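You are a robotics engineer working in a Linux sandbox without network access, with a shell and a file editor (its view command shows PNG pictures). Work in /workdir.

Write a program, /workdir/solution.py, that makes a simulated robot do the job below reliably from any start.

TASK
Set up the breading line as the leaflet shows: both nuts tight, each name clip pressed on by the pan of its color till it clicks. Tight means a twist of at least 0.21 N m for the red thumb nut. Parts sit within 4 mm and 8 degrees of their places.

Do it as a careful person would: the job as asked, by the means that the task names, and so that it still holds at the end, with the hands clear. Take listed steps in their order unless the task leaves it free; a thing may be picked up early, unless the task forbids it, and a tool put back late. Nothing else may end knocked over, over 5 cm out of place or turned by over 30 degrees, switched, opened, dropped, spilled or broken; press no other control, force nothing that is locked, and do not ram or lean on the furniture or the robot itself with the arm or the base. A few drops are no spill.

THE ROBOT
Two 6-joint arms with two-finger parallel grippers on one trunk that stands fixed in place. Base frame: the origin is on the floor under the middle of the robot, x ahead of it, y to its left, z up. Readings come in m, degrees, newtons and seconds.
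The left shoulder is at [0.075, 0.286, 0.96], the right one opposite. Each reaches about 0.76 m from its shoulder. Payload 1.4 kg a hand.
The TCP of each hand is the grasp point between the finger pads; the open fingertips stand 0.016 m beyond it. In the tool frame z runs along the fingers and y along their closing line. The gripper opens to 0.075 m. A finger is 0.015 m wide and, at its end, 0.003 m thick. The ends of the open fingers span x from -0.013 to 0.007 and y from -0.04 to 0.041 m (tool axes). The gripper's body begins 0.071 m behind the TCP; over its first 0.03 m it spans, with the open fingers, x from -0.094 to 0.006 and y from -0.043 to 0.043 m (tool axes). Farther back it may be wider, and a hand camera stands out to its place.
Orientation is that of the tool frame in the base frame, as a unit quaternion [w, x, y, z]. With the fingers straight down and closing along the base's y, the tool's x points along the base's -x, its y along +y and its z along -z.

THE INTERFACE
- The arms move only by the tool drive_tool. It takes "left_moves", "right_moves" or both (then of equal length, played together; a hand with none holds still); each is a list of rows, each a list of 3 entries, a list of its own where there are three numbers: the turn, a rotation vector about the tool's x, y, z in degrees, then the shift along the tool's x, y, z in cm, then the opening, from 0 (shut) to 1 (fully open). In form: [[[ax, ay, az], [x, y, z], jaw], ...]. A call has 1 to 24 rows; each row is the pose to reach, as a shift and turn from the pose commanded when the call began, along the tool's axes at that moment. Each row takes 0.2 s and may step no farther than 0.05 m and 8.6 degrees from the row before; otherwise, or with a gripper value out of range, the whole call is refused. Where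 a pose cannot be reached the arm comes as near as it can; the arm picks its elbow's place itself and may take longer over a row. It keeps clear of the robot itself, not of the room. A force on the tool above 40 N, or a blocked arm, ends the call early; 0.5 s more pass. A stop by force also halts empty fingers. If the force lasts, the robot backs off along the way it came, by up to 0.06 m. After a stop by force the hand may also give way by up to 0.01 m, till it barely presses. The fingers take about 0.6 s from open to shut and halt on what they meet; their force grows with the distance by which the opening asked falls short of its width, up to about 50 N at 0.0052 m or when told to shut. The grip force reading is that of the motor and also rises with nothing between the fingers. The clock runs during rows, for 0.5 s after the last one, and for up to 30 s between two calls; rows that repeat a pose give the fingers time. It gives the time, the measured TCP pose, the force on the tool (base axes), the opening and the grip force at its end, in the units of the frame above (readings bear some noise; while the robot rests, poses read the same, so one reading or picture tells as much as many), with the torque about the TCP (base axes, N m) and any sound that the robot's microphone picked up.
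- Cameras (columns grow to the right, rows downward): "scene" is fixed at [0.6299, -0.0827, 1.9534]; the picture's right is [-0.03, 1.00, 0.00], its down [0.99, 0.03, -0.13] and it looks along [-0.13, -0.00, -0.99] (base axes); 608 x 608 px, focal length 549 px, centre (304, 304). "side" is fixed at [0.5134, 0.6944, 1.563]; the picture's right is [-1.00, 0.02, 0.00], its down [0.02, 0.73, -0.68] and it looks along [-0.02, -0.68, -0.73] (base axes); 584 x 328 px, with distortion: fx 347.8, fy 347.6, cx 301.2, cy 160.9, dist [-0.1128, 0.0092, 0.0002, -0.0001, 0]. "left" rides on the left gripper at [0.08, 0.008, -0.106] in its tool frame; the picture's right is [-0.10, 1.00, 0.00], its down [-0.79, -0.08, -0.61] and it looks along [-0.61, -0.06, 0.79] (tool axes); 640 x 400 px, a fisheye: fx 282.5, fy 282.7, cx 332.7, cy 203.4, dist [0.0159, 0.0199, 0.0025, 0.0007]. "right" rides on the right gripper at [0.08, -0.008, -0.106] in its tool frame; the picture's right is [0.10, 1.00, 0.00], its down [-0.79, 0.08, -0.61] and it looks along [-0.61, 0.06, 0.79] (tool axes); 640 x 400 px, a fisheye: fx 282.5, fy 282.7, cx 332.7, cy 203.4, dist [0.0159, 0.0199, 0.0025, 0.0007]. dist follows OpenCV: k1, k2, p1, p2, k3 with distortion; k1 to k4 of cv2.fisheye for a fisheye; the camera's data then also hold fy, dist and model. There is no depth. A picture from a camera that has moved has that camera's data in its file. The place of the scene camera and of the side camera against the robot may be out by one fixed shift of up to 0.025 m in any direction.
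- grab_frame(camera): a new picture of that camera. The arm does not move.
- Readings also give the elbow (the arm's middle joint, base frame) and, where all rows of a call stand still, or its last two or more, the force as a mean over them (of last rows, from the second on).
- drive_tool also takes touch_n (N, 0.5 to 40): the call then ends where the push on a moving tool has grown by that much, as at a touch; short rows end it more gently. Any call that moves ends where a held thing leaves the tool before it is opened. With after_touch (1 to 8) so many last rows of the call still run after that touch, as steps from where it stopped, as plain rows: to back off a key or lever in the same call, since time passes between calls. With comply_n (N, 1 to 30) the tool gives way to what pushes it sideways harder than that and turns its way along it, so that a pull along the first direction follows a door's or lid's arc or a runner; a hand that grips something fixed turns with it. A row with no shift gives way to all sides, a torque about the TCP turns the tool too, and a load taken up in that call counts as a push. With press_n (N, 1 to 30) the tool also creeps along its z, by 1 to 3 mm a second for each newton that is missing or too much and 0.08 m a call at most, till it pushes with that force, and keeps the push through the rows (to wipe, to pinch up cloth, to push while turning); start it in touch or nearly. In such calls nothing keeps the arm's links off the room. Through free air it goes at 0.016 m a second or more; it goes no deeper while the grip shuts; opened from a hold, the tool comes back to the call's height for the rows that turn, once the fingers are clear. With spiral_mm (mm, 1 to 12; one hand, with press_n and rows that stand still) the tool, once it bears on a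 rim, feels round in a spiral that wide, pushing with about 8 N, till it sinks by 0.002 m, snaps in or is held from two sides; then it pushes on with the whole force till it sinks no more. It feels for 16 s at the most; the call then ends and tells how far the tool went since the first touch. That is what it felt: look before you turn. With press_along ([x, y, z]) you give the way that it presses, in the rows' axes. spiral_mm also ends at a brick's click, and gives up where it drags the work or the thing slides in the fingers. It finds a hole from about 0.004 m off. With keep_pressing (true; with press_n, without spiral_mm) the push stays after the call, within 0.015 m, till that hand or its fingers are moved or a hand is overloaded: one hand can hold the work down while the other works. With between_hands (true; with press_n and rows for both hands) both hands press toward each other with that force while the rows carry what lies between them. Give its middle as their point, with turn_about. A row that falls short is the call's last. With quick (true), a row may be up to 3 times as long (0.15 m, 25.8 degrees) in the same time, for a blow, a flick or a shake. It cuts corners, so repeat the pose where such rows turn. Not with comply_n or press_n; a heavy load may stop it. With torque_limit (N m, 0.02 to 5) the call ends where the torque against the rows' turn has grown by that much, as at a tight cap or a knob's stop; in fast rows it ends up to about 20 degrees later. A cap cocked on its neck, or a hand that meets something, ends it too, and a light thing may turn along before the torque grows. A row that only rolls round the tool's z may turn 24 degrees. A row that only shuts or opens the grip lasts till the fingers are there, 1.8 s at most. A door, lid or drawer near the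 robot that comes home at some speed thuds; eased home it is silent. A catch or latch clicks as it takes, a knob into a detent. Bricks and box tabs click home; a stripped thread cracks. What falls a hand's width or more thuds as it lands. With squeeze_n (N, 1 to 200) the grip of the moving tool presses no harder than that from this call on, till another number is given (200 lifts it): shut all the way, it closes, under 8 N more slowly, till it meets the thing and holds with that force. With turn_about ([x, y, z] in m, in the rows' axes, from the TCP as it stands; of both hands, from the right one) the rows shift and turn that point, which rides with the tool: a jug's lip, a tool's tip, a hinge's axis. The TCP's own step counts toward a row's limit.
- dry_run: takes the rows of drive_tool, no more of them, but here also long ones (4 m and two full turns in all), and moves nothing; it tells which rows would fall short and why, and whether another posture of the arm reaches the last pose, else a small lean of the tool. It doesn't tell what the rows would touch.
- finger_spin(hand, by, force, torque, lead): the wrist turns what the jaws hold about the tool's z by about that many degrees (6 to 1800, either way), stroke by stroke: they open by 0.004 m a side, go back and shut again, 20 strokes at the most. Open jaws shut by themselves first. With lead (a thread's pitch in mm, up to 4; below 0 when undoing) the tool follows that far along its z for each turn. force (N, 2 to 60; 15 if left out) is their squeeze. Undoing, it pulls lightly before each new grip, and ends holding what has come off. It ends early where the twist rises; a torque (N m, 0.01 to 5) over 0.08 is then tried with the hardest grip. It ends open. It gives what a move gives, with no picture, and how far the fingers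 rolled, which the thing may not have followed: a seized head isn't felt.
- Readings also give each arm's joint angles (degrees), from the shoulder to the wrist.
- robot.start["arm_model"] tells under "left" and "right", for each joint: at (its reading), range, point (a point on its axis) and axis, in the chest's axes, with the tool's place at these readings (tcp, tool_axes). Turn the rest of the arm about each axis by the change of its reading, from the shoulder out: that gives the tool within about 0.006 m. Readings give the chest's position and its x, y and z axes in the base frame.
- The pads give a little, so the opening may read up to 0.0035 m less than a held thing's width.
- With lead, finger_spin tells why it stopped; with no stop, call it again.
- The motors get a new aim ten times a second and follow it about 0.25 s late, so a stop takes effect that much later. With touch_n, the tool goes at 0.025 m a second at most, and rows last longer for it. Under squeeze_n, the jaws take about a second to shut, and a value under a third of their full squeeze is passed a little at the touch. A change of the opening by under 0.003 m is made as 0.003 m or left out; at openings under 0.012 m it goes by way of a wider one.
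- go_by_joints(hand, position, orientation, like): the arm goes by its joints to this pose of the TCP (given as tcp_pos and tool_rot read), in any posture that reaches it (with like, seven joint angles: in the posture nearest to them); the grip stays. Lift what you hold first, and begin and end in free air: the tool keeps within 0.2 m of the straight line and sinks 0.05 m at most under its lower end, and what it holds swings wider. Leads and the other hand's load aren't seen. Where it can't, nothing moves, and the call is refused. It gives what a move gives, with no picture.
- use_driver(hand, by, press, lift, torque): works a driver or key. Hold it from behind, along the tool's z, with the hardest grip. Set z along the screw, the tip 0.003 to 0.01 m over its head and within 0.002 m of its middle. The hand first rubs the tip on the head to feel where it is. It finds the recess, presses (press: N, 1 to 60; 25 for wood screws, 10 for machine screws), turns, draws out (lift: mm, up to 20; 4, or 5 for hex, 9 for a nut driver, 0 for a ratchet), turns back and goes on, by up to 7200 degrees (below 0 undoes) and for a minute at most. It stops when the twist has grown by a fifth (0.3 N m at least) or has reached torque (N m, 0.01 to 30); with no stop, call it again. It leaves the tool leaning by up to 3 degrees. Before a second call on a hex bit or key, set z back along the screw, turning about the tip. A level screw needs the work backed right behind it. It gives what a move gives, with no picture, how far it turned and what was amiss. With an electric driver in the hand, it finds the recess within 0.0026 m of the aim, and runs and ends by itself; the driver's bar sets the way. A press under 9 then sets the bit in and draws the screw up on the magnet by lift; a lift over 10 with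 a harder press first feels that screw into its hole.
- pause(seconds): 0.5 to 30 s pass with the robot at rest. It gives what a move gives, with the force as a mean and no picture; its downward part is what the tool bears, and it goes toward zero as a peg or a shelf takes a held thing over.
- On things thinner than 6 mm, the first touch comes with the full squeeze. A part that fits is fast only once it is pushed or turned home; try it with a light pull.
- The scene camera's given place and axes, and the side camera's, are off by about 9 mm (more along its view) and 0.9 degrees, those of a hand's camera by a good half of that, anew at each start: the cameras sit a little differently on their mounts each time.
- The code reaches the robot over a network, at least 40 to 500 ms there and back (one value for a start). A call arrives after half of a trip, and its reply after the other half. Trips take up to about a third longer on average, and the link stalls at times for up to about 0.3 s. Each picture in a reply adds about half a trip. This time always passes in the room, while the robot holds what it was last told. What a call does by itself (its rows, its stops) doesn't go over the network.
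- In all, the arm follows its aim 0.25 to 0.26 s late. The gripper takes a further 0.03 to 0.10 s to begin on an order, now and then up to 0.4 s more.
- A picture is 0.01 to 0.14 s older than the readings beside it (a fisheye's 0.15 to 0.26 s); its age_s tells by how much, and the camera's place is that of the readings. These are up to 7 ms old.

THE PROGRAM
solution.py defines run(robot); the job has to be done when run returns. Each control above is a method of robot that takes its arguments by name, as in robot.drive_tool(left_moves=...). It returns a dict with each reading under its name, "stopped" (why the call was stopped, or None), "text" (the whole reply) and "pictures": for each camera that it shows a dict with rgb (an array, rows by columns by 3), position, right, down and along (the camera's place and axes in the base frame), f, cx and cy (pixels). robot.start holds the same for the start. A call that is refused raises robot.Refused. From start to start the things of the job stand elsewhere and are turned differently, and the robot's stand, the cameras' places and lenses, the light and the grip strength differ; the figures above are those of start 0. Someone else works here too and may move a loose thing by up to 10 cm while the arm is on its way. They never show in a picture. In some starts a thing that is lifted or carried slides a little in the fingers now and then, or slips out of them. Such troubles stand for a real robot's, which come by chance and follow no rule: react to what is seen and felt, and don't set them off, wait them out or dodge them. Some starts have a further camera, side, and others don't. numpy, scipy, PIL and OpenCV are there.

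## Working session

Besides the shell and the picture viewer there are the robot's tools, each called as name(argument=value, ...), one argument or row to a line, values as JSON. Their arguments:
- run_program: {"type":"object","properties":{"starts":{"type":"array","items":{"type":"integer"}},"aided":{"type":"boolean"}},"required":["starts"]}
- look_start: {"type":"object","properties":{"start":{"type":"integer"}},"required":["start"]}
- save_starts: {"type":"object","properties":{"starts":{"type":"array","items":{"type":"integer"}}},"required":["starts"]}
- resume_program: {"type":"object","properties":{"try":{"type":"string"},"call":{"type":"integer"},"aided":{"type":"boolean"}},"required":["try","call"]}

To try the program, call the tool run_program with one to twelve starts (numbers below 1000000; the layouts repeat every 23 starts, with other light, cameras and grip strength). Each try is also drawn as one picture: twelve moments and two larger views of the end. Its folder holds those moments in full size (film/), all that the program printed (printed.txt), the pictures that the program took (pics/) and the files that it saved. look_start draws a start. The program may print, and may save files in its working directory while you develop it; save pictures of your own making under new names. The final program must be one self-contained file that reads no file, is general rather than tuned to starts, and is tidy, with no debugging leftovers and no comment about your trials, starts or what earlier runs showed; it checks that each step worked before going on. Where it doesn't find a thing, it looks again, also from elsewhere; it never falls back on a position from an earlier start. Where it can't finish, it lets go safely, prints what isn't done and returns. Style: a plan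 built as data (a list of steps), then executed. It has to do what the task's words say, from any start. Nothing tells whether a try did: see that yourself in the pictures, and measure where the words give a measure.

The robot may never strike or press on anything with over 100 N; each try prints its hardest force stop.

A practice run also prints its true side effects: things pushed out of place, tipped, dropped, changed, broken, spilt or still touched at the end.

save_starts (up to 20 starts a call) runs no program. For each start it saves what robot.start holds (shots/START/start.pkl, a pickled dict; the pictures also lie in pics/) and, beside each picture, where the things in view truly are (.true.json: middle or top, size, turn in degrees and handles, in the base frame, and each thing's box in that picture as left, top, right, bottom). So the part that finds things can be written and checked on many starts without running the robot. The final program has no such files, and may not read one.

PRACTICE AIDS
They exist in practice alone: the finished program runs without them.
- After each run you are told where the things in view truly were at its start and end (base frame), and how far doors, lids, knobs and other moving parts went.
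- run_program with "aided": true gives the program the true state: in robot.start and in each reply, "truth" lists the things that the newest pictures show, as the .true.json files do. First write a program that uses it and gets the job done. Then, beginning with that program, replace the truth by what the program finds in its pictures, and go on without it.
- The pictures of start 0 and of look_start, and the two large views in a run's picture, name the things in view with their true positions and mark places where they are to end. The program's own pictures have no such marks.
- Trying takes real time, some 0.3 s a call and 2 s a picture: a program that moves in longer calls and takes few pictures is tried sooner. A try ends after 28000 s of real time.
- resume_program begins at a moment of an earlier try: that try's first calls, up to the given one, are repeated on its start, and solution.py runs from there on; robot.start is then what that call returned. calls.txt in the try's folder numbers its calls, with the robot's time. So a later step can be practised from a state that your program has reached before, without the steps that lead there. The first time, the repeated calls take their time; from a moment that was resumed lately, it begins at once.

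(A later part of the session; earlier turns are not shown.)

View /workdir/v/leaflet.png

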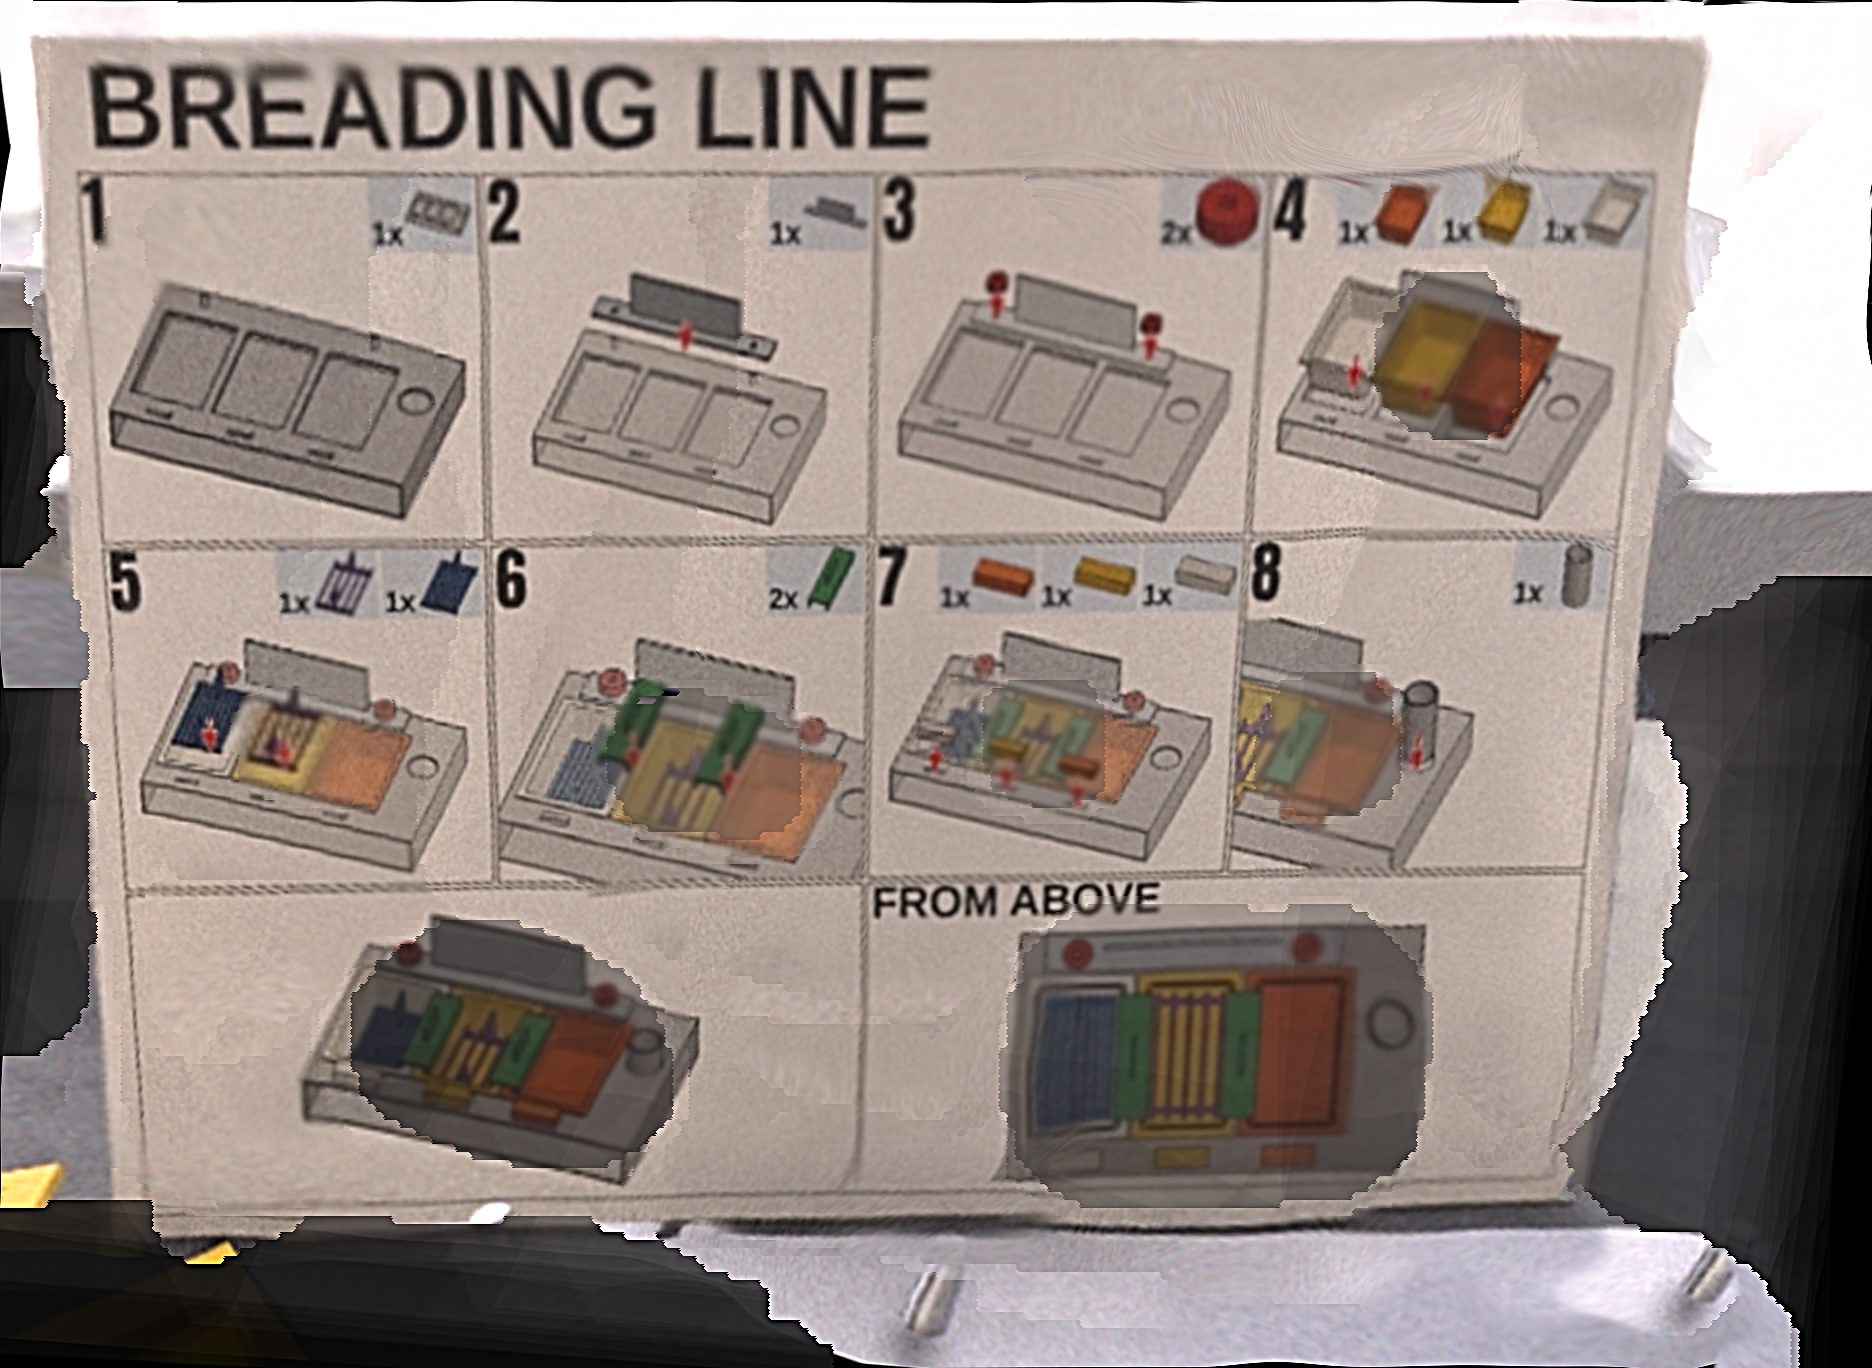

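```bash
cd /workdir && python -m py_compile solution.py && echo compiles; grep -nE "open\(|imread|imwrite|np\.load|np\.save|pickle|truth|\.json|debug|DEBUG|TODO|start [0-9]+|trial|earlier run" solution.py | head; grep -nE "^(import|from) " solution.py; python -m pyflakes solution.py 2>/dev/null | head; tail -120 solution.py
```

```text
compiles
1079:        trial = copy.copy(self)
1080:        trial.pose, trial.cov, trial.carrier = start, self.cov.copy(), None
1082:            trial.loosen(4, 8)
1084:            trial.doubt(spread(6, 3, 3, 6) if self.seat or self.askew else spread(8, 0.3, 0.2, 8))
1086:        Fit(fit.view, fit.camera, np.zeros((6, 6)), [trial], others).solve(NEAR)
1087:        return trial
1109:    def adopt(self, trial):
1110:        vars(self).update(vars(trial), carrier=self.carrier)
1283:            trial = target.refitted(fit, target.pose)
1284:            if trial.agreement > target.agreement + 0.7 / np.sqrt(trial.seen + 1) and trial.matched > target.matched:
2:import collections
3:import copy
4:import functools
5:import itertools
7:import cv2
8:import numpy as np
9:from numpy.linalg import inv as inverse
10:from scipy.linalg import block_diag
11:from scipy.ndimage import gaussian_filter
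12:from scipy.spatial.transform import Rotation
    gains = {other: before - trouble(other) - other.moves for other in world.loose()
             if other is not part and length(other.pose[:2, 3] - part.pose[:2, 3]) < 0.22}
    return any(set_aside(world, other) for other in sorted(gains, key=gains.get)[::-1] if gains[other] > gain)


def fit_parts(world, seats):
    """Takes one step toward having a part on each of the seats. Tells whether they all have one."""
    empty = [seat for seat in seats if not any(part.seat is seat for part in world.parts.values())]
    if any(seat.kind is GUARD for seat in empty):
        check_guard(world)
    options = [(way_to_seat(world, world.parts[name], seat), world.parts[name], seat)
               for seat in empty for name in seat.names if not world.parts[name].seat]
    if not options:
        return True
    way, part, seat = min(options, key=lambda option: option[0].cost + hindrance(world, option[2], empty))
    if way.cost > 3 * HANDLING_COST and make_room(world, part, 2 * HANDLING_COST * np.isfinite(way.cost)):
        return False
    if not np.isfinite(way.cost):
        draw_nearer(world, part)
        part.lost_at = part.pose
        raise Trouble(f"the {part.name} was out of reach")
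    move(world, part, way, seat)
    popped = part.kind is CLIP and not clicked(way.arm)
    if part.seat and (popped or not sits(world, part, seat, 0.009 if seat.drifts else 0.004)):
        part.seat = None
        raise Trouble(f"the {part.name} does not sit right")
    if part.seat and seat.drifts and not sits(world, part, seat, min(2.6 + 0.3 * part.touch_ups, 4) * MM):
        part.seat, part.touch_ups = None, part.touch_ups + 1
        part.mishaps[way.arm.hand] += part.kind.kinship(way.grasp) / 3
    return False


def tighten_nuts(world):
    """Takes one step toward having both nuts tight. Tells whether they are."""
    slack = [part for part in world.seated() if part.kind is NUT and not part.tight]
    if slack:
        screw_down(world, slack[0])
    return not slack


def inspect(world):
    """Looks over the line from above, and takes the hands away. A part that has left its seat is fitted anew."""
    doubtful = [part for part in world.seated() if part.kind not in (GUARD, NUT)]
    for x in (-0.09, 0.13, 0.02):
        if doubtful:
            look_down_on(world, apply(world.frame.pose, (x, 0, 0)), 0.17, world.frame)
            doubtful = [part for part in doubtful if part.seen < IN_VIEW or not sits(world, part, part.seat)]
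    for part in doubtful:
        part.seat = part.seat if part.seen < IN_VIEW else None
    park(world, world.arms)
    return all(part.seat for part in doubtful)


NUTS, BRIDGES = ("nut 1", "nut 2"), ("bridge 1", "bridge 2")
PREPARATION = [
    ("find the parts", wake),
    ("look again for faint parts", check_faint),
    ("see which way the splash guard faces", check_guard),
    ("bring the frame within reach", bring_frame),
]
PLAN = PREPARATION + [
    ("set the splash guard on its studs", fit_parts,
     [Seat(["guard"], (0, STUD_Y, DECK), 18, [8], 2, (4, 1.5, 4), range(-24, 25, 4), 0.018)]),
    ("set the thumb nuts on the studs", fit_parts,
     [Seat(NUTS, (x, STUD_Y, 64), 12, [6], 1.3, (1, 1, 0.7), thread=7) for x in (-STUD_X, STUD_X)]),
    ("tighten the thumb nuts", tighten_nuts),
    ("hang the pans in the frame", fit_parts,
     [Seat([name], (x, 0, 11), 47, [11, 17, 23])
      for name, x in zip(("white pan", "yellow pan", "orange pan"), WINDOWS)]),
    ("lay the grids in their pans", fit_parts,
     [Seat([name], (x, 0, 15), 45, [1, 8, 15, 22]) for name, x in zip(("sifting grid", "draining grid"), WINDOWS)]),
    ("set the drip bridges over the joints", fit_parts,
     [Seat(BRIDGES, (x, 0, 50), 10, [1]) for x in (-52.5, 52.5)]),
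    ("press the name clips on", fit_parts,
     [Seat([name], (x, RIB_Y, DECK), 5.5, [1], 1.3, (1.2, 1.2, 1))
      for name, x in zip(("starch clip", "egg clip", "crumbs clip"), WINDOWS)]),
    ("stand the fork cup in its hole", fit_parts, [Seat(["cup"], (*CUP_HOLE, FLOOR), 53, [2, 12, 22])]),
    ("check the whole line", inspect),
]
SEATS = tuple(seat for _, _, *lists in PLAN for seats in lists for seat in seats)
MOST_ROUNDS, MOST_TROUBLES = 60, 12


def carry_out(world, number):
    """Repeats a step of the plan till it reports its end, and recovers from troubles on the way.
    An earlier step of the assembly that has come undone goes first."""
    troubles = 0
    for _ in range(MOST_ROUNDS):
        try:
            if world.surveyed and (world.troubled or world.strayed):
                recover(world)
            world.troubled = False
            if all(step(world, *arguments) for _, step, *arguments in PLAN[min(number, len(PREPARATION)):number + 1]):
                return True
        except (Trouble, world.robot.Refused, np.linalg.LinAlgError) as trouble:
            print(f"Trouble in '{PLAN[number][0]}': {trouble}")
            troubles, world.troubled = troubles + 1, True
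        if troubles == MOST_TROUBLES:
            break
    return False


def give_up(world, number):
    """Lets go safely, and tells which steps are not done."""
    for _ in range(3 * world.surveyed):
        try:
            withdraw(world)
            break
        except (Trouble, world.robot.Refused) as trouble:
            print(f"Trouble in letting go: {trouble}")
    print("Not done:", "; ".join(title for title, *_ in PLAN[number:]))


def run(robot):
    """Carries out the plan, step by step."""
    world = World(robot)
    for number in range(len(PLAN)):
        if not carry_out(world, number):
            return give_up(world, number)
    print("The breading line is set up.")
```

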